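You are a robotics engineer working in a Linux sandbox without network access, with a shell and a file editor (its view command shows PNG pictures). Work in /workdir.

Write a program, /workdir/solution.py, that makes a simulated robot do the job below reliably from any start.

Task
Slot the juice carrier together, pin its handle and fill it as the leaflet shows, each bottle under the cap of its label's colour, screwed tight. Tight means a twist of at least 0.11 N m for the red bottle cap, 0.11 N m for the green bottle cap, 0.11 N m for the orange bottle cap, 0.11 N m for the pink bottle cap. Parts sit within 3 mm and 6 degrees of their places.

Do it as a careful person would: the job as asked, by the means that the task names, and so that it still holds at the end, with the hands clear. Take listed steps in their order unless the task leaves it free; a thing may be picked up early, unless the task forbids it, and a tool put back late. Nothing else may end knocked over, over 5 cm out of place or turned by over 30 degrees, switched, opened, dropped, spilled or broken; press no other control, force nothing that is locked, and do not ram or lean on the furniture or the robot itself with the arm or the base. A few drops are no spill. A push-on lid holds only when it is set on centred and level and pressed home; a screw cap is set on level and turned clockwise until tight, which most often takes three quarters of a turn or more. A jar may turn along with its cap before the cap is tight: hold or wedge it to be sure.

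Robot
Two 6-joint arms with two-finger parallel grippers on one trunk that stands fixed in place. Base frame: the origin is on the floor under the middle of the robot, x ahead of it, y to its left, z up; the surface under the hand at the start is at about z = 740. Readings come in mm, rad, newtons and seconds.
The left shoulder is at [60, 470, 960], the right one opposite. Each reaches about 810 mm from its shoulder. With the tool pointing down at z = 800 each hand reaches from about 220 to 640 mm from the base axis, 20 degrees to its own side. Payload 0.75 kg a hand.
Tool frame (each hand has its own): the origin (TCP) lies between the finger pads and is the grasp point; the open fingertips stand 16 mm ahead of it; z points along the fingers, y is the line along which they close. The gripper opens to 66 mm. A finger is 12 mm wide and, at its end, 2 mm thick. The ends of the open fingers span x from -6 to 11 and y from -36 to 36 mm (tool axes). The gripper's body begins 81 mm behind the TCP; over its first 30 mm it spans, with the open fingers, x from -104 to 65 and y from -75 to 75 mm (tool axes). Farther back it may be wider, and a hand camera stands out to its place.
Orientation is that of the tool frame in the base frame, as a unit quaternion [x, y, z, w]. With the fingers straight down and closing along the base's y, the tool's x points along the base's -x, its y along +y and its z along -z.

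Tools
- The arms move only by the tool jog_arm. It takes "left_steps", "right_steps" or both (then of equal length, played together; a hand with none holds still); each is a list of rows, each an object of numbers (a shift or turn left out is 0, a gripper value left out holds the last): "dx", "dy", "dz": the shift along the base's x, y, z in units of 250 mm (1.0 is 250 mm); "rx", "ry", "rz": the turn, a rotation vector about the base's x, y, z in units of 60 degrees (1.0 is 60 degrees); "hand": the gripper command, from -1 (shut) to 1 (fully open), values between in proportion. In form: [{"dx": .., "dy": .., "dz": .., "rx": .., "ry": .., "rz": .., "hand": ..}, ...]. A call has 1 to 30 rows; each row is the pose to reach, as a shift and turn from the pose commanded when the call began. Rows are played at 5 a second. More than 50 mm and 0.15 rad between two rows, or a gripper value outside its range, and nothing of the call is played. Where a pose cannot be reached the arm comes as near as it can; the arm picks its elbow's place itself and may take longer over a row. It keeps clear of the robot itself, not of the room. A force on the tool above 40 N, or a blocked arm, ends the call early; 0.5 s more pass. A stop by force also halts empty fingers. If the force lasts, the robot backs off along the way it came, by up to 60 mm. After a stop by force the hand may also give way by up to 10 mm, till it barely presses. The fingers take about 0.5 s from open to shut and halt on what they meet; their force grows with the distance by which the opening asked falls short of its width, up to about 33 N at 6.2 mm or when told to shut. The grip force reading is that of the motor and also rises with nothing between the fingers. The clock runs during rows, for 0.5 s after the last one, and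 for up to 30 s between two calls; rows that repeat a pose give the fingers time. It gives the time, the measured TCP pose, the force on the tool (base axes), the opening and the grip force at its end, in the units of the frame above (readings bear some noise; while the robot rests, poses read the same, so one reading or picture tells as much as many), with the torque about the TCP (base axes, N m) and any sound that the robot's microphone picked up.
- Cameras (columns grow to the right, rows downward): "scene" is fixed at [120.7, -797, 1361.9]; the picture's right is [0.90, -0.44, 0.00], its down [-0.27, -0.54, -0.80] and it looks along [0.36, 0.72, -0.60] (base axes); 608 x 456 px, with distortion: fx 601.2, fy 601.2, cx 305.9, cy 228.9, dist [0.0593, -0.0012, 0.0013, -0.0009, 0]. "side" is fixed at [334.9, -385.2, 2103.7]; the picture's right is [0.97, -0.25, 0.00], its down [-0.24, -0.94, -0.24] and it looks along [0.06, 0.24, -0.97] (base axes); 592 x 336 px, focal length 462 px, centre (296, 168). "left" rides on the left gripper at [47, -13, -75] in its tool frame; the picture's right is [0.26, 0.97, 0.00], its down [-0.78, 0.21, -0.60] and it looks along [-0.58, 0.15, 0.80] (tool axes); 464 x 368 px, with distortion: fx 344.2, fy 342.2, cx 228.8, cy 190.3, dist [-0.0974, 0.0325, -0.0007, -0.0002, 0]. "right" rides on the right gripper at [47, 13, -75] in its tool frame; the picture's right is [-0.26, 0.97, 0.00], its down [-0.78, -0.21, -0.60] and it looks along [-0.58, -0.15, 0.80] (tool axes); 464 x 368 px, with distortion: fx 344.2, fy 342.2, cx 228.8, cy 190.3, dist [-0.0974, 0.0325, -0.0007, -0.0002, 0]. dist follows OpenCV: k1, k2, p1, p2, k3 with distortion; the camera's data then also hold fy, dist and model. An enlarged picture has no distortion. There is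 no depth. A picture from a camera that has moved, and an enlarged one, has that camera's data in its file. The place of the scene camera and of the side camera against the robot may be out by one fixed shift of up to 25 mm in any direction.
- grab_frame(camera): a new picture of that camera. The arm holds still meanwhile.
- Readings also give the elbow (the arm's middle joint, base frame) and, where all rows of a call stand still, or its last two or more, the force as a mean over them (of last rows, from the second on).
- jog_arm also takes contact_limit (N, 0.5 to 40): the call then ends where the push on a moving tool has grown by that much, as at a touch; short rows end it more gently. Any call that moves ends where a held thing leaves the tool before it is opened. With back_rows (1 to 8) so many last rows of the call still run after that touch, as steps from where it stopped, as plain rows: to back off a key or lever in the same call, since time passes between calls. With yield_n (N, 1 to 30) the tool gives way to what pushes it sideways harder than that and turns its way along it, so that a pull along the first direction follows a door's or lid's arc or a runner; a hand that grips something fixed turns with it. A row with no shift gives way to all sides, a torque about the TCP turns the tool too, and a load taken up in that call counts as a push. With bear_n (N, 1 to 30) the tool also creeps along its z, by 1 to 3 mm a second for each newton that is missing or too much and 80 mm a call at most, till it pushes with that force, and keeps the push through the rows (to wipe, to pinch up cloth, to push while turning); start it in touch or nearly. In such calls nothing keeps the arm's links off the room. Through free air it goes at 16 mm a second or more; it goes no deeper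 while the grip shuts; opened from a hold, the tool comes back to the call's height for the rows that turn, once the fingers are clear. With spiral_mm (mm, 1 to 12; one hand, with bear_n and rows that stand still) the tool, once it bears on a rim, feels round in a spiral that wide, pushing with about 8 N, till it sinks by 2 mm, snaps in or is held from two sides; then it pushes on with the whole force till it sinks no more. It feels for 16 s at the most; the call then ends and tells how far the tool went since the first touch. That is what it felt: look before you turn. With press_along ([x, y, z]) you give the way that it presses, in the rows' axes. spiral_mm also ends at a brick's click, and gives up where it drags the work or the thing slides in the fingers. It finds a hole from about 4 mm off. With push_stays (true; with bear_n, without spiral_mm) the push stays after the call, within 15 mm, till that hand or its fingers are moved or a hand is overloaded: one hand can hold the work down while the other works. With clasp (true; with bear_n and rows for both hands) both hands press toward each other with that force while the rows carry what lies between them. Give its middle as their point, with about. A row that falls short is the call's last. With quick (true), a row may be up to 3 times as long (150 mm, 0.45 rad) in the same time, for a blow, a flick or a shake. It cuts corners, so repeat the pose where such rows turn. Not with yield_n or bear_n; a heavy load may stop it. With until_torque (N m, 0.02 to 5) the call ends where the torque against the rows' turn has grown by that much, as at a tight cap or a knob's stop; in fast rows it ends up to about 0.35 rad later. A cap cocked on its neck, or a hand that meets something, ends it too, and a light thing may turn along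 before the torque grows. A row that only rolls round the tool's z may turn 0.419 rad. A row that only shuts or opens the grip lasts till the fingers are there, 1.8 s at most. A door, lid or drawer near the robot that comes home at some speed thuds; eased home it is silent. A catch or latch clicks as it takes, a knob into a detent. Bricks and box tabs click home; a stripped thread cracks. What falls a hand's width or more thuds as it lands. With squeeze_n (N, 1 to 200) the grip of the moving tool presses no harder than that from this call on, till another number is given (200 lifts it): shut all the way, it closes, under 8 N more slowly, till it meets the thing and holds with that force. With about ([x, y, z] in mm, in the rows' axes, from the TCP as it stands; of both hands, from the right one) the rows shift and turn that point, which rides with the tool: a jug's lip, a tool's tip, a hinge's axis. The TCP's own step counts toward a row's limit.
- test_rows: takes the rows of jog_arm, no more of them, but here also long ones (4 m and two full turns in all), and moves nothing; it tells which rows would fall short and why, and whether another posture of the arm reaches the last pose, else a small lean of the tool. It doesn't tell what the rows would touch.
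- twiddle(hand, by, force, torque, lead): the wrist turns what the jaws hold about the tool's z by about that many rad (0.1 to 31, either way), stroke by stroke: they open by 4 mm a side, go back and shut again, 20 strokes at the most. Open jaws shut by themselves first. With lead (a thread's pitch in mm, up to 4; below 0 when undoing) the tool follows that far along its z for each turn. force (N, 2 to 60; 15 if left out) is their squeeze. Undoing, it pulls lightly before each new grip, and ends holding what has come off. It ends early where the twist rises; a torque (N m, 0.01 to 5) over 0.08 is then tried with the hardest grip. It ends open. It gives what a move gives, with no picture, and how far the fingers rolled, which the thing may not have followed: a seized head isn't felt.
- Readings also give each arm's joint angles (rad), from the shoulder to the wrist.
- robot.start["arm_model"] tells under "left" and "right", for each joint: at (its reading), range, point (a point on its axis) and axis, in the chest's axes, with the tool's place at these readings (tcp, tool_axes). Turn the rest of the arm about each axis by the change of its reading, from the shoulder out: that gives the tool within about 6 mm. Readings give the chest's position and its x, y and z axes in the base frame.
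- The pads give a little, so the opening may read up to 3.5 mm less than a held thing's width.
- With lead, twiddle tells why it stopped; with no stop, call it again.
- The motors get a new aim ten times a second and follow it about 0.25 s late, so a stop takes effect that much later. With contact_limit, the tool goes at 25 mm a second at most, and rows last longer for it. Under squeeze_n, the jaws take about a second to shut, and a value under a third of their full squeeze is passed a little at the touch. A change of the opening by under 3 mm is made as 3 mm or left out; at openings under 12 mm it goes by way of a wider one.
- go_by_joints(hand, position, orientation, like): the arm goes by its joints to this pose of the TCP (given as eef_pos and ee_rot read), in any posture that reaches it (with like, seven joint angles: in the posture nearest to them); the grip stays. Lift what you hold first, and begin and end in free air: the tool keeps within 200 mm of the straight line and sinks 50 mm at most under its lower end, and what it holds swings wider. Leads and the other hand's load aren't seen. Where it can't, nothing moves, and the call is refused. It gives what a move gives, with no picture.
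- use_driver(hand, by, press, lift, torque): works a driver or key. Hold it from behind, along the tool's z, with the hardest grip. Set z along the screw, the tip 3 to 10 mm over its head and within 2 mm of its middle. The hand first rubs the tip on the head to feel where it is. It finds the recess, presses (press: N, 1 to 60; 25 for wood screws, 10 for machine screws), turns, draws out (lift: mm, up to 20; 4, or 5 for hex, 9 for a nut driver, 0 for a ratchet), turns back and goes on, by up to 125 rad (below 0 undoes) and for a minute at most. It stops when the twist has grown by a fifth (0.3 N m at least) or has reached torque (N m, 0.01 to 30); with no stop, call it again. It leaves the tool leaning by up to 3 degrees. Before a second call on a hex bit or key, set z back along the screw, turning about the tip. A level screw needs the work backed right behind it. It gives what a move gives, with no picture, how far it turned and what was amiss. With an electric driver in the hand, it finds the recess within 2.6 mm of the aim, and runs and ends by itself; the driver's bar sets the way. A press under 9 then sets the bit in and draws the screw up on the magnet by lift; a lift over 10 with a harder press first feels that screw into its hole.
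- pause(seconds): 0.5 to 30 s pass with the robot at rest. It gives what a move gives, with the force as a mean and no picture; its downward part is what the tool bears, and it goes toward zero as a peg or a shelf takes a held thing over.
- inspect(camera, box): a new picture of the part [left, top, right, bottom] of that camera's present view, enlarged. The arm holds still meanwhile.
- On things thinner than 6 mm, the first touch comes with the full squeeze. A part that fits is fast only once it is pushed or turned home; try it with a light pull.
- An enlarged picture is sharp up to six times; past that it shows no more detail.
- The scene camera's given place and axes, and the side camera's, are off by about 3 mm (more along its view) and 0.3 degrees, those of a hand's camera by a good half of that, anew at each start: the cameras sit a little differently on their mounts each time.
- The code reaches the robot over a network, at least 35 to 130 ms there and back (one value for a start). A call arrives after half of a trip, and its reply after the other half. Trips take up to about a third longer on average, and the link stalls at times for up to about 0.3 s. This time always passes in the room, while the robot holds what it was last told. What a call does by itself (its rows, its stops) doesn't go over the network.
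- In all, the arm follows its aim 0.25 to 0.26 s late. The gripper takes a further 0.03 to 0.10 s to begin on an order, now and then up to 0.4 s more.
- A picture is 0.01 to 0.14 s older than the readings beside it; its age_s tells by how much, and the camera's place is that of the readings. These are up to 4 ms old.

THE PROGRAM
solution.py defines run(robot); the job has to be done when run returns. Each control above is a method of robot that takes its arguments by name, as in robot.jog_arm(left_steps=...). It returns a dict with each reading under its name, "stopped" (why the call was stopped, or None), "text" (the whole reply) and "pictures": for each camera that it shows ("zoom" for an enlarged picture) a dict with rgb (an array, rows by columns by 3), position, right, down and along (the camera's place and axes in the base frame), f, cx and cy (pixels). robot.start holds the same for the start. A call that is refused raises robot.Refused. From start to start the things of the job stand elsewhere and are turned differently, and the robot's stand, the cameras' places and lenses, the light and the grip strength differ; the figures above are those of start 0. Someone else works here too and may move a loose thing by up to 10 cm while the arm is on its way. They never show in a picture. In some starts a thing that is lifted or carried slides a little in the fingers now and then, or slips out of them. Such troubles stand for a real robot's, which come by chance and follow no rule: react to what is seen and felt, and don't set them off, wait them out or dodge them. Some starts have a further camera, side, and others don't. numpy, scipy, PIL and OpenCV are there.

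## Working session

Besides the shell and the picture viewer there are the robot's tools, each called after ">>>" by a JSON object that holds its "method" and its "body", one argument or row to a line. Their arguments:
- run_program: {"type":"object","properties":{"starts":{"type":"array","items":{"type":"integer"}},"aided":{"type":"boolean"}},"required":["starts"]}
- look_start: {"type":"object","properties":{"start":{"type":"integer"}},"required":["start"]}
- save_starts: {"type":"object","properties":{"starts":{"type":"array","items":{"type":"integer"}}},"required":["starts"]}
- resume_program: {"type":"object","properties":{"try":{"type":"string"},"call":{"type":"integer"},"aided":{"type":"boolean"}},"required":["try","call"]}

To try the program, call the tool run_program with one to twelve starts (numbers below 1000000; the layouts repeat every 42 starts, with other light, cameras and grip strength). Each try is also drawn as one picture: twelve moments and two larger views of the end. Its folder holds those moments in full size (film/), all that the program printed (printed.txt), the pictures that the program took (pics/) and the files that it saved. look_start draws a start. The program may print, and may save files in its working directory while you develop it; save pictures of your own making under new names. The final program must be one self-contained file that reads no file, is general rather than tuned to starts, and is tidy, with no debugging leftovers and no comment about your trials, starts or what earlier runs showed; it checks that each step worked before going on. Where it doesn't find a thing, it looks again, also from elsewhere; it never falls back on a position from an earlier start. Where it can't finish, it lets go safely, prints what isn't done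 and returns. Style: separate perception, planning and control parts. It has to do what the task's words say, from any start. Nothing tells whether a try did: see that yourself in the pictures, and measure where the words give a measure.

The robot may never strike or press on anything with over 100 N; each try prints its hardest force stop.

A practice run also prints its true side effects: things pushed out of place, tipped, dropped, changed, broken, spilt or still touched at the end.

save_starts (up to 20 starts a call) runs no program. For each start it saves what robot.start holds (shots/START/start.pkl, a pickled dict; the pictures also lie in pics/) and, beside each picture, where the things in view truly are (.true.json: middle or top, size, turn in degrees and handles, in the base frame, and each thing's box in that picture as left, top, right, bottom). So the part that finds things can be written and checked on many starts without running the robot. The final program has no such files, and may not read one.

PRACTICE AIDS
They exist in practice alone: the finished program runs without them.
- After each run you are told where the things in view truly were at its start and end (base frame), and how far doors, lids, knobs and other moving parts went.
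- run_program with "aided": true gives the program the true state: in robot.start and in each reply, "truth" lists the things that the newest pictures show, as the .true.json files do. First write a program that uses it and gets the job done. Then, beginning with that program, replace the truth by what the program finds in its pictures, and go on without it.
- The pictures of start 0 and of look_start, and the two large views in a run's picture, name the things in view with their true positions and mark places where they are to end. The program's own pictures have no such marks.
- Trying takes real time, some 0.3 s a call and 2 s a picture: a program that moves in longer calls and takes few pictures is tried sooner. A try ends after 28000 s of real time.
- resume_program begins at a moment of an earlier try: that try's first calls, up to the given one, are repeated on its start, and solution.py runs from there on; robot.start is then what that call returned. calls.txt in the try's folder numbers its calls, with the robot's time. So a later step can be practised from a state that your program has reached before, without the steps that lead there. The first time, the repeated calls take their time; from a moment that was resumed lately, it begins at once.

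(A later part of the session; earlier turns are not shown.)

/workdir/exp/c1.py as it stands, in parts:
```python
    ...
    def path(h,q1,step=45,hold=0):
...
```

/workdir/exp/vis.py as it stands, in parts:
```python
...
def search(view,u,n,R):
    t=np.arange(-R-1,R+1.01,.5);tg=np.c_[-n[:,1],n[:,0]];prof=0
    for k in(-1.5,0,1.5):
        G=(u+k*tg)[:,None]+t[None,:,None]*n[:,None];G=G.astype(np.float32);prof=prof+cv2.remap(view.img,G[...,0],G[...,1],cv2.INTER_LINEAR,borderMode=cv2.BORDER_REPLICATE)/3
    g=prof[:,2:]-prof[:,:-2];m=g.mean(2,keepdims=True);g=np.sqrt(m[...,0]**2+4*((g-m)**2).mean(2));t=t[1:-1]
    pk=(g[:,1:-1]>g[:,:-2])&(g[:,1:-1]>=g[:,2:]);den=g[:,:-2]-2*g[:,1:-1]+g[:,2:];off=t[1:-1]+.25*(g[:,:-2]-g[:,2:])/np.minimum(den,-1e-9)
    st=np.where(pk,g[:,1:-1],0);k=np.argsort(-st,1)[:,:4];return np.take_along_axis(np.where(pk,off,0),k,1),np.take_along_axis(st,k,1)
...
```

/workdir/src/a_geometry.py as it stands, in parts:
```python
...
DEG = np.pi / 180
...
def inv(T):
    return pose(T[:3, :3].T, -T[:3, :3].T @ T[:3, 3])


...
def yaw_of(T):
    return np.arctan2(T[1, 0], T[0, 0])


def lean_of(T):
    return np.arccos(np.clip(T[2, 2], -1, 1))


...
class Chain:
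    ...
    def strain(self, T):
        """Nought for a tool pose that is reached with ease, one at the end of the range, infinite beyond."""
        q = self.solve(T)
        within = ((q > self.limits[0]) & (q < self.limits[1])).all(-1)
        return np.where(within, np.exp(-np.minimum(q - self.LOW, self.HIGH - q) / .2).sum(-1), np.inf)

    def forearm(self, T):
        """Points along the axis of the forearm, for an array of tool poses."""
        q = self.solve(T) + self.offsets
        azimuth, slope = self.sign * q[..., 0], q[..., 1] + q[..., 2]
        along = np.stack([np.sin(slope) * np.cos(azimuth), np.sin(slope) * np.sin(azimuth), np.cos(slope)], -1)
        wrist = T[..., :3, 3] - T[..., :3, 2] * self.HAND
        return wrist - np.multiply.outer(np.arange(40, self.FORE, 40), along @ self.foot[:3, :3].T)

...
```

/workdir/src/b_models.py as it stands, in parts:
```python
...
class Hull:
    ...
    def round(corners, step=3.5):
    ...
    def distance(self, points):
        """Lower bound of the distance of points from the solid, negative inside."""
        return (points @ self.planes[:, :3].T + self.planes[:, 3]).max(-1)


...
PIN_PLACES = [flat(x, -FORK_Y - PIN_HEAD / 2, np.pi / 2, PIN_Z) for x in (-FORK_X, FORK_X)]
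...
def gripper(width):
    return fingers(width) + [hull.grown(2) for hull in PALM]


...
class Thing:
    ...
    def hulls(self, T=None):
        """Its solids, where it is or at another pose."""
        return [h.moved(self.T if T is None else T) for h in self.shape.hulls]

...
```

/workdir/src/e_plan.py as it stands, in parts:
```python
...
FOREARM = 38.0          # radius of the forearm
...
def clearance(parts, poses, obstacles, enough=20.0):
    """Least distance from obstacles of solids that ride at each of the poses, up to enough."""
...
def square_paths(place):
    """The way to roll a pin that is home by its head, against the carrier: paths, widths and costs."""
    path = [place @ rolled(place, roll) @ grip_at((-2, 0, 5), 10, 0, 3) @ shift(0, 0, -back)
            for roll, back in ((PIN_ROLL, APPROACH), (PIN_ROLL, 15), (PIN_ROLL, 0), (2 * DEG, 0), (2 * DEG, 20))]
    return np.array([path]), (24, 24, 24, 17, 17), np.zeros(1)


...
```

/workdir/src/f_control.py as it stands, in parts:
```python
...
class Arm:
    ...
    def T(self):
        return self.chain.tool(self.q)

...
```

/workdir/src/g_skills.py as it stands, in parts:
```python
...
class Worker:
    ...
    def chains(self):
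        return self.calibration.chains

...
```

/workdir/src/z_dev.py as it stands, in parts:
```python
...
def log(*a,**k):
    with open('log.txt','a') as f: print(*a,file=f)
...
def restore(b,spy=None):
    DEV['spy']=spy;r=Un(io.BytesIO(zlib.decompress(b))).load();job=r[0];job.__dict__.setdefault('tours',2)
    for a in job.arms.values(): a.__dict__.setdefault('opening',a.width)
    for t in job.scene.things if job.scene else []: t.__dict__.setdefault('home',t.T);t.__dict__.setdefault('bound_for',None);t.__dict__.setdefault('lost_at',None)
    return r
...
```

```bash
cd /workdir && sed -n '/== step 29/,/== step 30/p' runs/041_start53/log.txt | cut -c1-200; echo; sed -n '/== step 29/,/== step 30/p' runs/041_start55/log.txt | cut -c1-200 | head -70
```

```text
== step 29 setting the pins right call 1689 t 2651.2 real 2647 peak MB 432 now 319 cpu 173
#138 c1693 seat pin left m0.99/68 [1.3 -0.6 0.6 | 17.7 -0.5 -0.3] sd [0.2 0.3 0.2] m0.96/464 [0.8 2.2 0.7 | 0.1 0.1 -0.4] sd [0.3 0.2 0.3]
MISFIT pin [-2.0 0.2 -0.7 | 16.3 -1.1 -0.0]
reach (1.55 left 0)
#139 c1697 seat pin left m0.93/69 [-1.0 -0.1 1.0 | 2.9 0.3 0.1] sd [0.2 0.2 0.3] m0.95/173 [-0.4 -1.5 -0.1 | -0.1 0.6 0.1] sd [0.1 0.4 0.4]
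roll [-1.5 -0.2 -0.6 | 18.6 -0.9 0.0]
close_in miss [-0.3 -0.5 -1.2]
width 0.00
#140 c1712 seat pin left+scene m0.94/135 [-1.4 0.1 -0.2 | -4.2 -0.8 0.1] sd [0.2 0.1 0.2] m0.88/390 [0.1 0.5 -0.4 | -0.2 0.7 0.4] sd [0.1 0.3 0.3]
MISFIT pin [-1.4 0.6 -0.9 | -4.9 -1.0 -0.4]
reach (1.54 left 0)
#141 c1715 seat pin left m1.00/69 [-0.5 0.1 2.1 | 3.4 -0.2 -0.7] sd [0.2 0.1 0.3] m0.94/179 [-0.2 -1.2 0.7 | -0.5 0.9 -0.5] sd [0.1 0.4 0.4]
roll [-1.6 1.0 -1.0 | -2.4 -1.7 -0.6]
close_in miss [-0.6 -0.9  0.2]
width 15.20
#142 c1729 seat pin left+scene m0.95/137 [-0.6 -0.3 0.1 | 11.2 -1.0 0.6] sd [0.2 0.1 0.2] m0.92/404 [0.5 1.5 0.2 | -0.0 0.3 0.3] sd [0.1 0.3 0.3]
MISFIT pin [-1.6 0.5 -0.5 | 10.9 -1.0 0.2]
reach (1.54 left 0)
#143 c1732 seat pin left m0.94/69 [-0.1 0.7 0.7 | -3.9 0.3 -0.6] sd [0.2 0.1 0.3] m0.95/178 [-0.4 -0.7 0.3 | -0.2 0.3 -0.1] sd [0.1 0.4 0.4]
roll [-1.3 0.7 -0.5 | 6.7 -0.8 -0.2]
close_in miss [-0.7 -0.4 -0.2]
width 15.20
#144 c1744 seat pin left+scene m0.96/137 [-0.1 -0.6 0.1 | -3.6 -0.8 0.2] sd [0.2 0.1 0.2] m0.95/395 [0.4 0.9 -0.1 | 0.0 0.3 0.1] sd [0.1 0.3 0.3]
MISFIT pin [-0.8 0.0 -0.3 | -3.9 -0.7 0.0]
#145 c1747 seat pin right m0.94/71 [-0.8 -0.1 0.9 | -13.8 -0.4 -0.5] sd [0.2 0.2 0.2] m0.95/360 [0.1 -0.5 1.6 | 0.0 0.2 -0.3] sd [0.2 0.2 0.3]
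MISFIT pin [-1.8 0.0 -0.4 | -15.9 -1.4 -0.4]
reach (1.72 right 0)
#146 c1751 seat pin right+scene m1.00/83 [-0.9 -0.4 1.7 | 0.6 -0.1 -0.0] sd [0.2 0.1 0.2] m0.95/622 [0.0 -1.7 2.2 | -0.2 0.3 0.2] sd [0.1 0.2 0.2]
roll [-1.5 0.4 -0.6 | -15.6 -1.7 -0.6]
close_in miss [-0.8  0.2  0.1]
width 0.00
#147 c1764 seat pin right m0.80/69 [-1.3 0.8 0.9 | -7.7 -0.3 -0.3] sd [0.2 0.1 0.3] m0.97/151 [-1.3 0.7 1.4 | 0.0 0.3 -0.1] sd [0.2 0.5 0.4]
MISFIT pin [-1.9 -0.3 -0.0 | -8.1 -0.3 -0.3]
reach (1.72 right 0)
#148 c1767 seat pin right m0.99/69 [-0.5 -0.8 1.9 | 6.7 -0.3 -0.2] sd [0.2 0.1 0.3] m0.97/189 [1.3 -1.1 1.9 | -0.3 -0.0 0.3] sd [0.1 0.4 0.4]
roll [-1.9 0.7 -0.1 | -1.4 -0.9 -0.7]
close_in miss [0.1 0.5 0.4]
width 15.20
#149 c1779 seat pin right m0.96/69 [-0.0 0.9 0.7 | 6.2 -0.9 0.2] sd [0.2 0.1 0.3] m0.95/152 [-1.2 1.5 0.8 | 0.1 0.1 -0.2] sd [0.2 0.4 0.4]
MISFIT pin [-1.1 -0.4 0.1 | 6.1 -0.8 0.4]
reach (1.72 right 0)
#150 c1783 seat pin right+scene m0.99/92 [-0.3 -0.6 1.3 | -0.2 -0.3 0.4] sd [0.2 0.1 0.2] m0.95/615 [0.6 -1.1 1.8 | -0.3 0.2 -0.0] sd [0.1 0.2 0.2]
roll [-0.5 -0.3 -0.3 | 5.7 -1.4 0.8]
close_in miss [-0.8  0.6  0. ]
width 15.20
#151 c1797 seat pin right m0.90/69 [-1.5 -0.0 0.5 | 5.3 -0.9 0.2] sd [0.2 0.1 0.3] m0.97/163 [-0.3 1.0 0.6 | 0.1 0.0 -0.1] sd [0.2 0.5 0.4]
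MISFIT pin [-2.4 -0.3 0.0 | 5.3 -0.7 0.2]
reach None
TROUBLE 0 OutOfReach('the pin cannot be reached') 1797 (seat_pin) (reach)
#152 c1802 relocate floor scene+scene m0.00/0 [-0.6 -0.4 0.0 | 0.0 0.0 -0.1] sd [0. 0. 0.] sure 0.90
site 6 [392.6 -68. ] -134.18 from [358.4 -63.3] -119.18
drag plan (right 0.44 5 [])
drag plan (right 0.44 5 [])
#153 c1807 sight floor right+scene m0.95/1373 [1.4 0.4 1.5 | -0.1 0.0 -0.1] sd [0.2 0.1 0.3] colour 1
close_in miss [0.6 0.1 0.4]
width 5.30
drag None [2.9 12.8 -0.7 | -0.1 0.8 -2.0]
drag None [-1.3 6.1 -1.3 | -0.3 0.6 -0.3]
dragged None [0.9 9.5 -0.5 | -0.1 -0.2 -0.6]
#154 c1826 sight floor right+scene m0.94/1352 [-0.9 -2.1 0.9 | -0.5 0.2 -0.0] sd [0.1 0.1 0.3] colour 1
#155 c1830 seat pin left m0.82/40 [1.3 -0.3 0.6 | -19.8 0.1 0.2] sd [0.2 0.2 0.3] m0.96/362 [0.2 1.6 0.6 | -0.4 -0.0 0.1] sd [0.3 0.2 0.2]
MISFIT pin [-1.2 0.0 -0.4 | -23.7 -0.9 -0.0]
reach (1.67 left 0)
#156 c1834 seat pin left+scene m0.94/100 [-1.2 0.4 1.0 | 8.9 -0.5 -0.4] sd [0.2 0.1 0.3] m0.90/250 [-0.5 -1.6 0.4 | -0.2 0.3 -0.2] sd [0.1 0.4 0.4]
roll [-1.3 0.4 -0.6 | -15.1 -1.8 -0.0]
close_in miss [ 0.1 -0.2  0.6]
width 14.90
#157 c1847 seat pin left+scene m0.83/135 [-0.8 -0.5 -0.2 | -2.3 -0.6 0.3] sd [0.2 0.1 0.3] m0.94/446 [0.2 0.9 -0.6 | -0.4 0.3 0.3] sd [0.1 0.3 0.3]
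MISFIT pin [-1.4 0.1 -0.3 | -2.6 -1.0 -0.1]
#158 c1851 seat pin right+scene m0.90/115 [-0.9 -0.2 1.3 | 17.1 0.8 0.2] sd [0.1 0.1 0.2] m0.93/784 [0.5 -0.4 1.5 | -0.3 0.2 -0.2] sd [0.2 0.1 0.2]
MISFIT pin [-2.7 -0.1 0.1 | 22.1 -0.2 0.9]
reach (1.45 right 0)
#159 c1855 seat pin right+scene m0.83/98 [-0.4 0.4 0.8 | -8.0 -0.4 0.5] sd [0.2 0.2 0.2] m0.93/572 [-0.6 -0.8 1.8 | -0.3 0.4 0.2] sd [0.1 0.2 0.2]
roll [-2.6 -0.3 -0.3 | 13.7 -1.0 1.2]
close_in miss [0.2 0.7 0.2]
width 15.20
#160 c1868 seat pin right+scene m0.86/94 [-0.8 0.4 0.4 | -3.6 -0.6 0.0] sd [0.2 0.1 0.3] m0.97/507 [-0.6 0.6 0.9 | -0.3 0.3 -0.1] sd [0.1 0.2 0.3]
MISFIT pin [-1.5 0.0 -0.1 | -3.9 -0.8 0.1]
#161 c1872 seat pin left m1.00/35 [1.7 -0.6 0.2 | 6.2 0.2 -0.2] sd [0.2 0.2 0.2] m0.97/366 [1.0 1.5 0.5 | -0.4 0.0 -0.1] sd [0.3 0.2 0.2]
MISFIT pin [-1.6 0.4 -0.7 | 3.5 -1.2 -0.1]
== step 30 checking the bottles call 1872 t 2949.9 real 2867 peak MB 432 now 320 cpu 185

== step 29 setting the pins right call 1811 t 2792.2 real 2820 peak MB 425 now 309 cpu 197
#157 c1815 seat pin right+scene m0.94/130 [-4.8 0.4 0.2 | -11.8 -0.3 0.3] sd [0.1 0.2 0.2] m0.95/590 [-0.4 -2.6 -0.1 | -0.1 0.2 0.4] sd [0.1 0.1 0.3]
MISFIT pin [-2.2 0.2 -0.5 | -15.4 -0.7 -0.3]
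reach (1.48 right 0)
#158 c1819 seat pin right m0.86/69 [0.9 0.5 -0.3 | -3.7 -0.5 -0.1] sd [0.2 0.1 0.3] m0.90/315 [-0.0 0.9 -0.5 | -0.4 0.1 0.1] sd [0.2 0.1 0.2]
roll [-2.2 0.6 -0.7 | -19.2 -1.6 -0.6]
close_in miss [ 0.4 -0.9  0.4]
width 15.00
#159 c1832 seat pin right m0.94/69 [1.0 0.7 -0.4 | -1.0 -0.6 -0.4] sd [0.2 0.1 0.3] m0.96/243 [-0.4 0.8 -1.0 | -0.8 0.1 -0.2] sd [0.2 0.2 0.3]
MISFIT pin [-0.5 0.3 0.1 | -1.1 -1.3 -0.2]
#160 c1835 seat pin right+scene m0.94/142 [-1.9 -0.3 -0.2 | 20.2 -0.5 0.0] sd [0.1 0.1 0.3] m0.91/992 [0.6 -0.7 -0.1 | 0.1 -0.2 -0.1] sd [0.2 0.1 0.3]
MISFIT pin [-1.8 -0.3 -0.8 | 16.6 -0.9 0.3]
reach None
TROUBLE 0 OutOfReach('the pin cannot be reached') 1835 (seat_pin) (reach)
#161 c1838 relocate floor scene+scene m0.00/0 [0.5 -0.9 0.0 | 0.0 0.0 -0.1] sd [0. 0. 0.] sure 0.90
site 6 [ 376.8 -164. ] -75.02 from [ 409.2 -176.9] -90.02
drag plan (right 0.34 5 [])
drag plan (right 0.34 5 [])
#162 c1843 sight floor right+scene m0.94/1062 [-0.6 1.3 -0.3 | -0.0 -0.2 0.1] sd [0.2 0.1 0.3] colour 1
close_in miss [-0.6  0.2 -0.3]
width 5.30
drag None [5.4 -3.3 -1.9 | 0.2 0.0 0.8]
drag None [5.1 -2.9 -2.0 | 0.2 0.0 0.7]
dragged None [-2.7 4.2 -1.5 | 0.3 -0.2 -0.9]
#163 c1861 sight floor right+scene m0.95/1036 [0.2 1.0 0.6 | -0.0 -0.2 -0.1] sd [0.2 0.1 0.3] colour 1
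#164 c1864 seat pin right m1.00/72 [1.0 -0.4 0.3 | 13.2 0.2 -0.1] sd [0.1 0.2 0.3] m0.95/383 [0.1 0.5 0.0 | -0.1 0.1 0.0] sd [0.2 0.1 0.3]
MISFIT pin [-0.1 0.1 0.2 | 12.0 -1.3 -0.1]
reach (1.49 right 0)
#165 c1867 seat pin right m1.00/68 [-0.8 0.9 -0.4 | 5.1 -0.3 0.6] sd [0.2 0.2 0.2] m0.98/305 [-1.0 0.3 -0.2 | -0.0 0.0 0.2] sd [0.2 0.1 0.2]
roll [-0.9 0.1 0.2 | 17.1 -1.7 0.3]
close_in miss [ 0.   1.8 -0.7]
width 15.00
#166 c1881 seat pin right m0.89/53 [-0.0 0.0 -0.3 | -2.1 -0.9 -0.2] sd [0.2 0.2 0.3] m0.95/235 [0.0 0.3 -0.7 | -0.1 0.2 -0.0] sd [0.2 0.2 0.3]
MISFIT pin [-0.4 0.2 0.0 | -2.3 -1.0 -0.1]
#167 c1885 seat pin right+scene m0.92/115 [-1.5 -0.2 0.6 | -1.2 -1.1 0.1] sd [0.2 0.1 0.3] m0.96/948 [1.0 -1.7 0.6 | 0.1 -0.1 -0.0] sd [0.1 0.1 0.3]
MISFIT pin [-1.5 0.2 -1.0 | 15.5 -1.8 0.3]
reach None
TROUBLE 1 OutOfReach('the pin cannot be reached') 1885 (seat_pin) (reach)
#168 c1889 relocate floor scene+scene m0.00/0 [0.2 -0.2 0.0 | 0.0 0.0 -0.1] sd [0. 0. 0.] sure 0.93
site 6 [ 344.8 -148. ] -74.22 from [ 373.1 -162.2] -74.22
drag plan (right 0.34 5 [])
drag plan (right 0.34 5 [])
#169 c1894 sight floor right+scene m0.95/1051 [-0.4 0.9 0.7 | -0.0 -0.1 -0.0] sd [0.2 0.1 0.3] colour 1
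close_in miss [0.8 0.5 0.2]
width 5.30
drag None [5.0 -3.0 -1.5 | 0.0 0.3 1.0]
drag None [4.7 -2.8 -1.5 | 0.3 0.4 0.8]
dragged None [-3.5 2.4 -0.9 | 0.3 -0.4 -0.5]
#170 c1914 sight floor right+scene m0.96/1041 [0.7 1.1 0.2 | 0.5 -0.3 -0.5] sd [0.2 0.1 0.3] colour 1
#171 c1917 seat pin right m1.00/68 [0.1 -0.6 0.1 | 14.4 -0.8 0.2] sd [0.1 0.2 0.3] m0.94/362 [0.2 1.1 0.2 | 0.6 0.1 0.2] sd [0.2 0.1 0.4]
MISFIT pin [-0.8 -0.0 0.0 | 12.0 -1.2 -0.1]
reach (1.49 right 0)
#172 c1920 seat pin right m0.99/69 [-0.5 1.3 -0.6 | 5.5 -0.6 0.1] sd [0.2 0.2 0.2] m0.97/278 [-1.4 -0.5 -0.3 | -0.0 0.0 -0.0] sd [0.2 0.2 0.3]
roll [-0.8 -0.0 -0.0 | 17.5 -1.9 0.0]
close_in miss [ 0.5 -0.1  0.1]
width 15.00
#173 c1935 seat pin right m0.96/69 [0.0 -0.2 -0.7 | 1.3 -0.8 0.3] sd [0.2 0.1 0.3] m0.94/238 [0.5 0.5 -1.1 | -0.1 0.2 0.0] sd [0.2 0.2 0.3]
MISFIT pin [-0.5 0.4 0.0 | 1.0 -1.0 0.3]
#174 c1938 seat pin right+scene m0.98/133 [-0.8 -1.5 0.4 | 0.7 -0.3 0.3] sd [0.1 0.2 0.3] m0.94/851 [1.6 -0.8 -0.5 | 0.2 -0.4 -0.2] sd [0.2 0.1 0.3]
MISFIT pin [-1.1 -0.1 -1.1 | 16.6 -2.0 0.7]
reach None
TROUBLE 2 OutOfReach('the pin cannot be reached') 1938 (seat_pin) (reach)
#175 c1941 relocate floor scene+scene m0.00/0 [-0.4 -1.0 0.0 | 0.0 0.0 -0.1] sd [0. 0. 0.] sure 0.91
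site 6 [ 376.8 -164. ] -74.32 from [ 342.6 -145.1] -74.32
drag plan (right 0.34 5 [])
drag plan (right 0.34 5 [])
#176 c1946 sight floor right+scene m0.96/1047 [-0.7 0.9 0.0 | 0.3 -0.1 0.0] sd [0.2 0.1 0.3] colour 1
close_in miss [-0.3 -0.   0.1]
width 5.30
drag None [-5.1 3.1 -1.0 | -0.4 -0.2 -0.8]
```

```bash
cd /workdir && cat > t30.py <<'E'
import sys; sys.path[:0]=['/workdir/src']
from z_dev import *
job=restore(open(sys.argv[1],'rb').read())[0]; sc=job.scene
print(sc.carrier.T[:2,3],yaw_of(sc.carrier.T)/DEG,sc.things)
for pin,place in zip(sc.pinned,PIN_PLACES):
    paths,widths,costs=square_paths(place); paths=sc.carrier.T@paths
    for side,ch in job.chains.items():
        print(side,'strain',ch.strain(paths[0]))
        for t in sc.things:
            if t is pin: continue
            c=[float(clearance(gripper(w),paths[0,k],t.hulls(),12)) for k,w in enumerate(widths)]
            fa=ch.forearm(paths[0]); f=min(h.distance(fa).min() for h in t.hulls())-FOREARM
            if min(c)<6 or f<10: print('   ',t,np.round(c,1),round(f,1),(inv(sc.carrier.T)@t.T)[:3,3],lean_of(t.T)/DEG)
E
python t30.py runs/041_start55/ck29.bin; python t30.py runs/041_start54/ck29.bin
```

```text
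[ 411.8 -176.5] -90.09788483303036 [floor, rack, leaflet, orange bottle, pink bottle, red bottle, green bottle, orange cap, pink cap, red cap, green cap, pin, pin, stranger, stranger, stranger, stranger, stand]
left strain [0.5 0.7 0.9 inf inf]
    floor [12.   7.2  2.4  1.2  5.8] nan [0. 0. 0.] 0.0
    red cap [12.  12.  12.   4.5  8.5] nan [-27.5 -26.  101. ] 1.2074182697257333e-06
right strain [0.3 0.3 0.3 0.2 0.1]
    floor [12.   7.2  2.4  1.2  5.8] 75.5 [0. 0. 0.] 0.0
    red cap [12.  12.  12.   4.5  8.5] 113.5 [-27.5 -26.  101. ] 1.2074182697257333e-06
left strain [inf inf inf inf inf]
    floor [12.   7.2  2.4  1.2  5.8] nan [0. 0. 0.] 0.0
    green cap [12.  12.  12.   4.6  9.8] nan [ 25.9 -25.8 101. ] 0.0
    stranger [ -4.7 -13.4 -14.1   1.    5. ] nan [147.6 -43.5   0. ] 0.0
right strain [0.6 0.8 1.  0.4 0.3]
    floor [12.   7.2  2.4  1.2  5.8] 86.2 [0. 0. 0.] 0.0
    green cap [12.  12.  12.   4.6  9.8] 131.4 [ 25.9 -25.8 101. ] 0.0
    stranger [ -4.7 -13.4 -14.1   1.    5. ] 138.7 [147.6 -43.5   0. ] 0.0
[377.7 -61.7] -132.21107588206723 [floor, rack, leaflet, orange bottle, pink bottle, red bottle, green bottle, orange cap, pink cap, red cap, green cap, pin, pin, stranger, stranger, stranger, stranger, stand]
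left strain [0.2 0.3 0.3 0.3 0.3]
    floor [12.   7.2  2.4  1.2  5.8] 70.7 [0. 0. 0.] 0.0
    red cap [12.  12.  12.   4.8  9.9] 125.0 [-26.  -24.7 101. ] 0.0
right strain [inf inf inf inf inf]
    floor [12.   7.2  2.4  1.2  5.8] nan [0. 0. 0.] 0.0
    red cap [12.  12.  12.   4.8  9.9] nan [-26.  -24.7 101. ] 0.0
left strain [inf inf inf inf  2.]
    floor [12.   7.2  2.4  1.2  5.8] nan [0. 0. 0.] 0.0
    green cap [12.  12.  12.   4.5  8.6] nan [ 27.3 -26.1 101. ] 0.0
right strain [0.3 0.4 0.5 0.1 0.1]
    floor [12.   7.2  2.4  1.2  5.8] 95.7 [0. 0. 0.] 0.0
    green cap [12.  12.  12.   4.5  8.6] 129.9 [ 27.3 -26.1 101. ] 0.0
```

```bash
cd /workdir && grep -B12 -A14 "TROUBLE 0 Missing" runs/041_start55/log.txt | grep -v adv | cut -c1-200; echo ======; grep -B6 -A12 "TROUBLE 0 Missing" runs/041_start56/log.txt | grep -v adv | cut -c1-200;  echo ======; sed -n '/== step 24/,/== step 25/p' runs/041_start56/log.txt | grep -E "wring|TRUE|TROUBLE" | cut -c1-130
```

```text
again 0.75 0.96 0.75 0.95 [-1.5 -0.2 0.1 | -0.0 1.0 -0.0]
#70 c742 load green bottle right m0.75/71 [-1.5 -0.2 0.1 | -0.0 1.0 -0.0] sd [0.7 0.3 0.7] m0.96/165 [0.0 0.7 -0.7 | -0.0 -0.2 0.0] sd [0.2 0.4 0.2]
again 0.79 0.94 0.79 0.94 [-0.3 0.0 0.6 | -0.3 -0.1 -0.0]
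#71 c744 load green bottle right m0.79/72 [-0.3 0.0 0.6 | -0.3 -0.1 -0.0] sd [0.7 0.3 0.6] m0.94/131 [-0.4 -0.8 0.3 | 0.0 0.1 0.1] sd [0.2 0.4 0.2]
#72 c765 seat green bottle right m0.68/82 [1.3 0.4 0.6 | 0.1 -0.1 -0.1] sd [0.4 0.1 0.5] m0.96/213 [0.1 0.4 0.7 | 0.2 0.0 -0.1] sd [0.1 0.3 0.2]
MISFIT green bottle [1.0 0.5 0.2 | 0.1 0.1 -0.1]
== step 17 screwing the orange cap on call 765 t 1187.9 real 1211 peak MB 425 now 309 cpu 161
#73 c766 seat orange bottle right m0.00/0 [-3.9 -3.9 0.6 | -0.0 0.1 -0.0] sd [2.  2.  0.7] m0.94/213 [0.1 -0.0 0.6 | 0.2 0.0 -0.0] sd [0.1 0.4 0.2]
TROUBLE 0 Missing('the orange bottle is not where it should be') 766 (misfit) (seating)
#74 c769 relocate floor scene+scene m0.00/0 [0.5 -2.0 0.0 | 0.0 0.0 -0.0] sd [0. 0. 0.] sure 0.91
#75 c771 relocate orange bottle scene+scene sure 0.00
#76 c773 relocate orange bottle right sure 0.00
#77 c776 relocate orange bottle left sure 0.00
#78 c780 relocate orange bottle right sure 0.00
#79 c784 relocate orange bottle left sure 0.00
#80 c792 relocate orange bottle left+left+left sure 0.00
#81 c803 relocate orange bottle right+right+right sure 0.00
#82 c805 seat orange bottle right+scene m0.85/8 [3.0 1.1 1.3 | 0.1 -0.0 -0.0] sd [0.7 1.  0.7] m0.89/627 [0.2 -1.3 2.3 | -0.0 -0.1 -0.0] sd [1.  0.6 0.8]
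MISFIT orange bottle [1.8 0.9 -1.0 | -0.0 -0.0 0.0]
plan orange cap (right 2.21 12.00 46 0.00 [])
#83 c809 sight orange cap right m0.84/64 [0.6 1.2 -0.7 | 0.0 0.1 0.0] sd [0.3 0.2 0.7] colour 0.97
close_in miss [-0.4 -0.1  0.7]
width 29.60
======
== step 15 standing the red bottle in its cell call 876 t 1193.0 real 1216 peak MB 376 now 339 cpu 138
plan red bottle (right 0.85 20.00 42 0.00 [])
#78 c883 sight red bottle right+scene+side m0.89/263 [0.2 0.0 0.3 | -0.0 0.0 0.0] sd [0.4 0.2 0.6] colour 0.85
close_in miss [-0.7  0.3  0.1]
width 23.00
   !c892 jog_arm stopped in row 6 (right hand): the held thing left the tool; the commanded pose is now the measured one ['stopped in row 6 (right hand): the held thing left the tool; the commanded po
TROUBLE 0 Missing('the red bottle is not where it should be') 892 (follow) (send)
resumed 1214.10 [0.1 0.2 0.4]
#79 c900 relocate floor scene+side+scene m0.00/0 [0.3 -1.1 0.0 | 0.0 0.0 -0.1] sd [0. 0. 0.] sure 0.94
#80 c904 relocate red bottle scene+side+scene m0.00/0 [3.1 2.3 0.0 | 0.0 0.0 0.0] sd [0. 0. 0.] sure 0.67
plan red bottle (right 0.88 20.00 42 0.00 [])
#81 c911 sight red bottle right+scene+side m0.88/268 [-0.5 0.1 0.5 | -0.0 0.0 0.0] sd [0.4 0.2 0.6] colour 0.84
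close_in miss [-0.5 -0.3 -0.1]
width 23.00
again 0.87 0.94 0.85 0.94 [0.9 -0.3 -3.7 | -0.2 -0.9 0.0]
#82 c926 load red bottle right+scene+side m0.87/215 [0.8 -0.2 -3.6 | -0.1 -0.9 -0.0] sd [0.2 0.2 0.3] m0.94/1579 [-0.2 1.0 -0.1 | 0.5 0.5 -0.0] sd [0.1 0.2 0.2]
again 0.85 0.94 0.86 0.95 [0.2 -0.0 -0.3 | -0.1 0.0 -0.0]
#83 c930 load red bottle right+scene+side m0.85/212 [0.2 0.0 -0.3 | -0.1 0.1 0.0] sd [0.2 0.2 0.3] m0.94/1512 [0.1 0.1 -0.2 | 0.5 0.4 -0.0] sd [0.1 0.2 0.2]
======
  TRUE view | off [0.5 5.5] byaw 69.00 0 cap z 849.00 0 yaw 120.00 rel 51.00
   wring 839.18 -0.07 -0.17 None drawn 2.98 [-3.4 -2.  -1.6] [-5.4 -6.  29.1]
  TRUE top 18.0 841.1 rock 0.8 | off [3.5 1.5] byaw 58.00 0 cap z 848.00 0 yaw 92.00 rel 34.00
   wring 839.53 0.07 0.05 None drawn 0.97 [-1.4 -2.5 -0.1] [-3.5 -7.3 29.3]
  TRUE top 18.0 839.9 rock 1.4 | off [4.5 0.5] byaw 28.00 0 cap z 848.00 0 yaw 63.00 rel 35.00
   wring 839.33 0.03 -0.07 None drawn 0.79 [-1.2 -2.4 -0.4] [-4.9 -7.  30. ]
  TRUE top 18.0 840.2 rock 1.6 | off [ 3.6 -1.5] byaw -5.00 0 cap z 848.00 0 yaw 29.00 rel 34.00
   wring 839.39 0.05 0.01 None drawn 1.17 [-1.7 -2.8 -0.1] [-6.  -8.  30.5]
  TRUE top 18.0 840.0 rock 1.7 | off [ 3.6 -3.5] byaw -39.00 0 cap z 848.00 0 yaw -5.00 rel 34.00
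   wring 839.53 -0.05 -0.08 None drawn -0.45 [-0.2 -4.1 -0.2] [-4.9 -7.1 30.6]
  TRUE top 18.0 840.1 rock 2.0 | off [ 3.6 -3.5] byaw -55.00 0 cap z 848.00 0 yaw -21.00 rel 34.00
   wring 839.64 0.08 0.01 None drawn -0.12 [-0.6 -3.8 -0.5] [-5.2 -6.8 30. ]
  TRUE top 18.0 840.2 rock 1.9 | off [ 3.6 -3.5] byaw -73.00 0 cap z 848.00 0 yaw -39.00 rel 34.00
   wring 839.43 0.09 0.03 None drawn 1.15 [-1.8 -3.9 -0.5] [-4.7 -6.5 31. ]
  TRUE top 18.0 840.3 rock 1.9 | off [ 4.6 -3.5] byaw -107.00 0 cap z 848.00 0 yaw -72.00 rel 35.00
   wring 839.47 -0.02 0.06 None drawn -0.53 [-0.1 -3.7 -0. ] [-4.3 -8.8 30.5]
  TRUE top 18.0 840.1 rock 2.1 | off [ 3.6 -3.5] byaw -116.00 0 cap z 848.00 0 yaw -82.00 rel 34.00
   wring 839.33 0.05 -0.02 None drawn 1.67 [-2.2 -2.8 -0.3] [-5.8 -7.6 29.6]
  TRUE top 18.0 840.2 rock 2.0 | off [ 3.6 -4.5] byaw -145.00 0 cap z 848.00 0 yaw -111.00 rel 34.00
   wring 839.28 -0.03 0.03 None drawn 1.06 [-1.8 -4.  -0. ] [-4.7 -7.7 29. ]
  TRUE top 18.0 840.0 rock 2.3 | off [ 4.6 -4.5] byaw -170.00 0 cap z 848.00 0 yaw -136.00 rel 34.00
   wring 839.39 0.11 0.13 None drawn -0.84 [ 0.2 -3.8  0.1] [-4.2 -7.2 29.9]
  TRUE top 18.0 840.0 rock 2.5 | off [ 5. -5.] byaw 173.00 0 cap z 848.00 0 yaw -153.00 rel 34.00
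   wring 839.60 0.04 0.02 None drawn 0.09 [-0.7 -3.6  0.1] [-5.5 -8.1 31.9]
  TRUE top 18.0 840.1 rock 2.4 | off [ 5. -5.] byaw 153.00 0 cap z 848.00 0 yaw -173.00 rel 34.00
   wring 839.55 0.04 0.01 None drawn 0.18 [-0.8 -3.5 -0.2] [-3.7 -8.4 29.6]
  TRUE top 18.0 840.3 rock 2.4 | off [ 5. -5.] byaw 135.00 0 cap z 848.00 0 yaw 169.00 rel 34.00
   wring 839.53 0.09 0.02 None drawn 0.88 [-1.6 -4.2 -0.3] [-5.3 -7.3 29.9]
  TRUE top 18.0 840.2 rock 2.4 | off [ 4. -5.] byaw 108.00 0 cap z 848.00 0 yaw 143.00 rel 35.00
TROUBLE 0 Trouble('the green cap does not get tight') 2047 (tighten_cap) (tighten)
  TRUE view | off [ 4. -5.] byaw 108.00 0 cap z 848.00 0 yaw 143.00 rel 35.00
   wring 839.24 0.06 0.12 None drawn 1.67 [-2.2 -1.8 -1.7] [-4.2 -6.7 28.3]
  TRUE top 18.0 841.0 rock 0.8 | off [5. 2.] byaw 86.00 0 cap z 848.00 0 yaw 121.00 rel 35.00
   wring 839.38 0.08 0.15 None drawn 1.82 [-2.4 -1.9 -0.3] [-3.7 -6.8 27.6]
  TRUE top 18.0 839.9 rock 1.1 | off [5. 1.] byaw 64.00 0 cap z 848.00 0 yaw 98.00 rel 34.00
   wring 839.34 -0.06 -0.12 None drawn 1.99 [-2.6 -2.  -0. ] [-3.5 -6.7 29. ]
  TRUE top 18.0 840.1 rock 1.5 | off [5. 0.] byaw 37.00 0 cap z 848.00 0 yaw 71.00 rel 34.00
   wring 839.29 0.07 0.05 None drawn 1.12 [-1.8 -2.7  0. ] [-4.  -7.8 28. ]
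  TRUE top 18.0 840.0 rock 1.9 | off [ 5. -1.] byaw 24.00 0 cap z 848.00 0 yaw 58.00 rel 34.00
   wring 839.54 -0.11 -0.15 None drawn 0.93 [-1.6 -2.4  0.2] [-3.  -6.7 30.1]
  TRUE top 18.0 840.0 rock 2.1 | off [ 5. -3.] byaw -8.00 0 cap z 848.00 0 yaw 26.00 rel 34.00
   wring 839.54 0.08 0.18 None drawn 0.12 [-1.2 -4.1 -0.3] [-5.2 -8.2 29.8]
  TRUE top 18.0 840.2 rock 2.3 | off [ 5. -4.] byaw -38.00 0 cap z 848.00 0 yaw -3.00 rel 35.00
   wring 839.38 -0.11 -0.08 None drawn -0.14 [-0.7 -3.5 -0.1] [-3.2 -7.8 30. ]
  TRUE top 18.0 840.2 rock 2.3 | off [ 5. -5.] byaw -48.00 0 cap z 848.00 0 yaw -14.00 rel 34.00
   wring 839.48 0.06 0.12 None drawn 0.51 [-1.4 -3.6 -0.1] [-4.8 -8.1 29.6]
  TRUE top 18.0 840.1 rock 2.3 | off [ 5. -5.] byaw -63.00 0 cap z 848.00 0 yaw -29.00 rel 34.00
```

```bash
cd /workdir && cat > t31.py <<'E'
import re,sys,glob
for f in sorted(sum([glob.glob('runs/%s_start*/log.txt'%p) for p in sys.argv[1:]],[])):
    t=open(f).read()
    for m in re.finditer(r'== step (18|20|22|24) .*?(?=== step|\Z)',t,re.S):
        b=m.group(0); w=re.findall(r'wring (\S+) (\S+) (\S+) .*?drawn (\S+)',b); rel=re.findall(r'TRUE (?:top|view).*?byaw (\S+).*?(?:rel (\S+))?\n',b)
        side=re.search(r'strokes (\w+) \S+ (\S+) (\S+)',b)
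        print(f[5:16],m.group(1),side and side.groups(),'met',' '.join('%d'%(float(x[2])*100) for x in w),'| rel',' '.join(r[1].split('.')[0] for r in rel))
E
python t31.py 040 041
```

```text
040_start46 18 ('right', '22.00', '40.00') met 18 24 26 22 | rel 104 97 96 93 93
040_start46 20 ('right', '28.00', '45.00') met 30 30 28 32 | rel     
040_start46 22 ('left', '28.00', '45.00') met 7 17 4 1 6 8 6 14 | rel 111 99 96 96 96 96 96 96 96 96
040_start46 24 ('right', '16.00', '40.00') met 10 12 15 38 23 | rel 121 121 112 107 101 101 101
040_start48 18 ('right', '22.00', '35.00') met 31 17 19 20 | rel -146 -153 -156 -156 -156
040_start48 20 ('right', '28.00', '45.00') met 31 28 35 27 | rel     
040_start48 22 ('right', '22.00', '45.00') met 30 39 30 28 | rel 176 171 169 169 168
040_start48 24 ('right', '16.00', '45.00') met 22 26 30 30 | rel 32 18 18 15 15 15
040_start50 18 ('right', '16.00', '25.00') met 10 10 12 15 15 14 7 13 | rel 178 171 170 169 168 169 168 168 167
040_start50 20 ('right', '22.00', '35.00') met 19 22 11 14 | rel -88 -86 -77 -71 -66
040_start50 22 ('right', '22.00', '50.00') met 20 17 19 15 16 | rel -21 -27 -31 -38 -38 -38
040_start50 24 ('right', '16.00', '40.00') met -10 -12 11 -4 19 4 1 -6 0 1 -11 18 | rel 152 118 97 97 97 98 98 98 97 98 97 97 98 98
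040_start52 18 ('right', '28.00', '40.00') met -28 -25 3 -15 11 7 -14 22 -18 -1 -21 4 -10 -23 11 1 3 3 3 10 -16 6 -18 -19 -14 -15 23 1 -16 11 8 7 4 6 | rel 27 27 23 23 22 22 23 23 23 23 23 23 23 23 22 22 17 14 14 14 14 14 14 14 14 14 14 14 14 14 14 13 14 13 14 14 14 13 13 14
040_start52 20 ('right', '28.00', '55.00') met 3 18 35 9 | rel     
040_start60 18 ('right', '22.00', '35.00') met 14 17 14 19 | rel 169 160 157 157 158
040_start60 20 ('right', '22.00', '50.00') met 25 26 12 17 | rel     
040_start60 22 ('left', '22.00', '50.00') met 18 0 17 18 | rel 53 45 36 36 35
040_start60 24 ('left', '22.00', '50.00') met 14 -10 22 8 18 | rel 3 -11 -11 -14 -14 -14
041_start42 18 ('right', '22.00', '30.00') met 12 14 17 11 14 14 14 11 | rel 95 93 91 90 88 87 87 85 85
041_start42 20 ('right', '22.00', '35.00') met 17 13 22 14 | rel 134 147 163 173 -167
041_start42 22 ('right', '22.00', '40.00') met 11 15 19 21 | rel 41 32 26 26 23
041_start42 24 ('right', '16.00', '40.00') met 13 6 5 12 -12 18 20 | rel 27 12 12 12 12 11 11 12
041_start53 18 ('right', '22.00', '40.00') met 20 21 20 24 | rel 85 74 74 74 72
041_start53 20 ('right', '28.00', '40.00') met 28 28 16 28 | rel     
041_start53 22 ('left', '28.00', '50.00') met 14 13 17 3 17 | rel -127 -138 -141 -141 -141 -141
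041_start53 24 ('right', '28.00', '40.00') met 8 28 25 31 | rel 134 123 116 116 115
041_start54 18 ('right', '28.00', '30.00') met 17 7 28 17 | rel -36 -40 -46 -46 -46
041_start54 20 ('right', '28.00', '35.00') met 24 25 22 28 | rel     
041_start54 22 ('left', '28.00', '45.00') met 16 22 26 26 | rel 11 11 1 -7 -8 -8
041_start54 24 ('right', '16.00', '45.00') met 12 21 -2 14 25 | rel 15 8 3 3 3 3
041_start55 18 ('right', '22.00', '35.00') met 5 2 7 8 12 14 13 8 | rel 10 1 0 -1 -1 0 -1 -1 -1
041_start55 20 ('right', '22.00', '30.00') met 15 16 13 11 9 10 7 1 | rel -168 -166 -164 -159 -152 -147 -133 -117 -117
041_start55 22 ('right', '22.00', '50.00') met 16 24 36 25 33 | rel -172 -179 -180 176 175 176
041_start55 24 ('right', '16.00', '45.00') met -11 -6 12 9 20 6 8 17 | rel -124 -136 -140 -139 -139 -140 -140 -139 -140
041_start56 18 ('right', '16.00', '35.00') met 8 7 15 12 9 19 12 10 | rel 178 172 172 171 170 170 170 168 168
041_start56 20 ('right', '22.00', '35.00') met 11 9 18 8 11 13 15 18 | rel         
041_start56 22 ('right', '22.00', '45.00') met 28 33 5 14 | rel -94 -108 -108 -112 -111
041_start56 24 ('right', '16.00', '45.00') met -17 5 -7 1 -8 1 3 6 -2 3 13 2 1 2 12 15 -12 5 -15 18 -8 12 | rel 51 34 35 34 34 34 34 35 34 34 34 34 34 34 35 35 35 34 34 34 34 35 34 34
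041_start61 18 ('right', '16.00', '35.00') met 21 14 14 12 16 | rel 138 129 125 126 125 124
041_start61 20 ('right', '28.00', '40.00') met 24 20 17 21 | rel 149 156 161 164 165 168
041_start61 22 ('left', '28.00', '55.00') met 20 16 18 22 | rel 66 52 52 52 52
041_start61 24 ('right', '22.00', '50.00') met 9 -5 17 23 | rel -24 -38 -38 -43 -44
```

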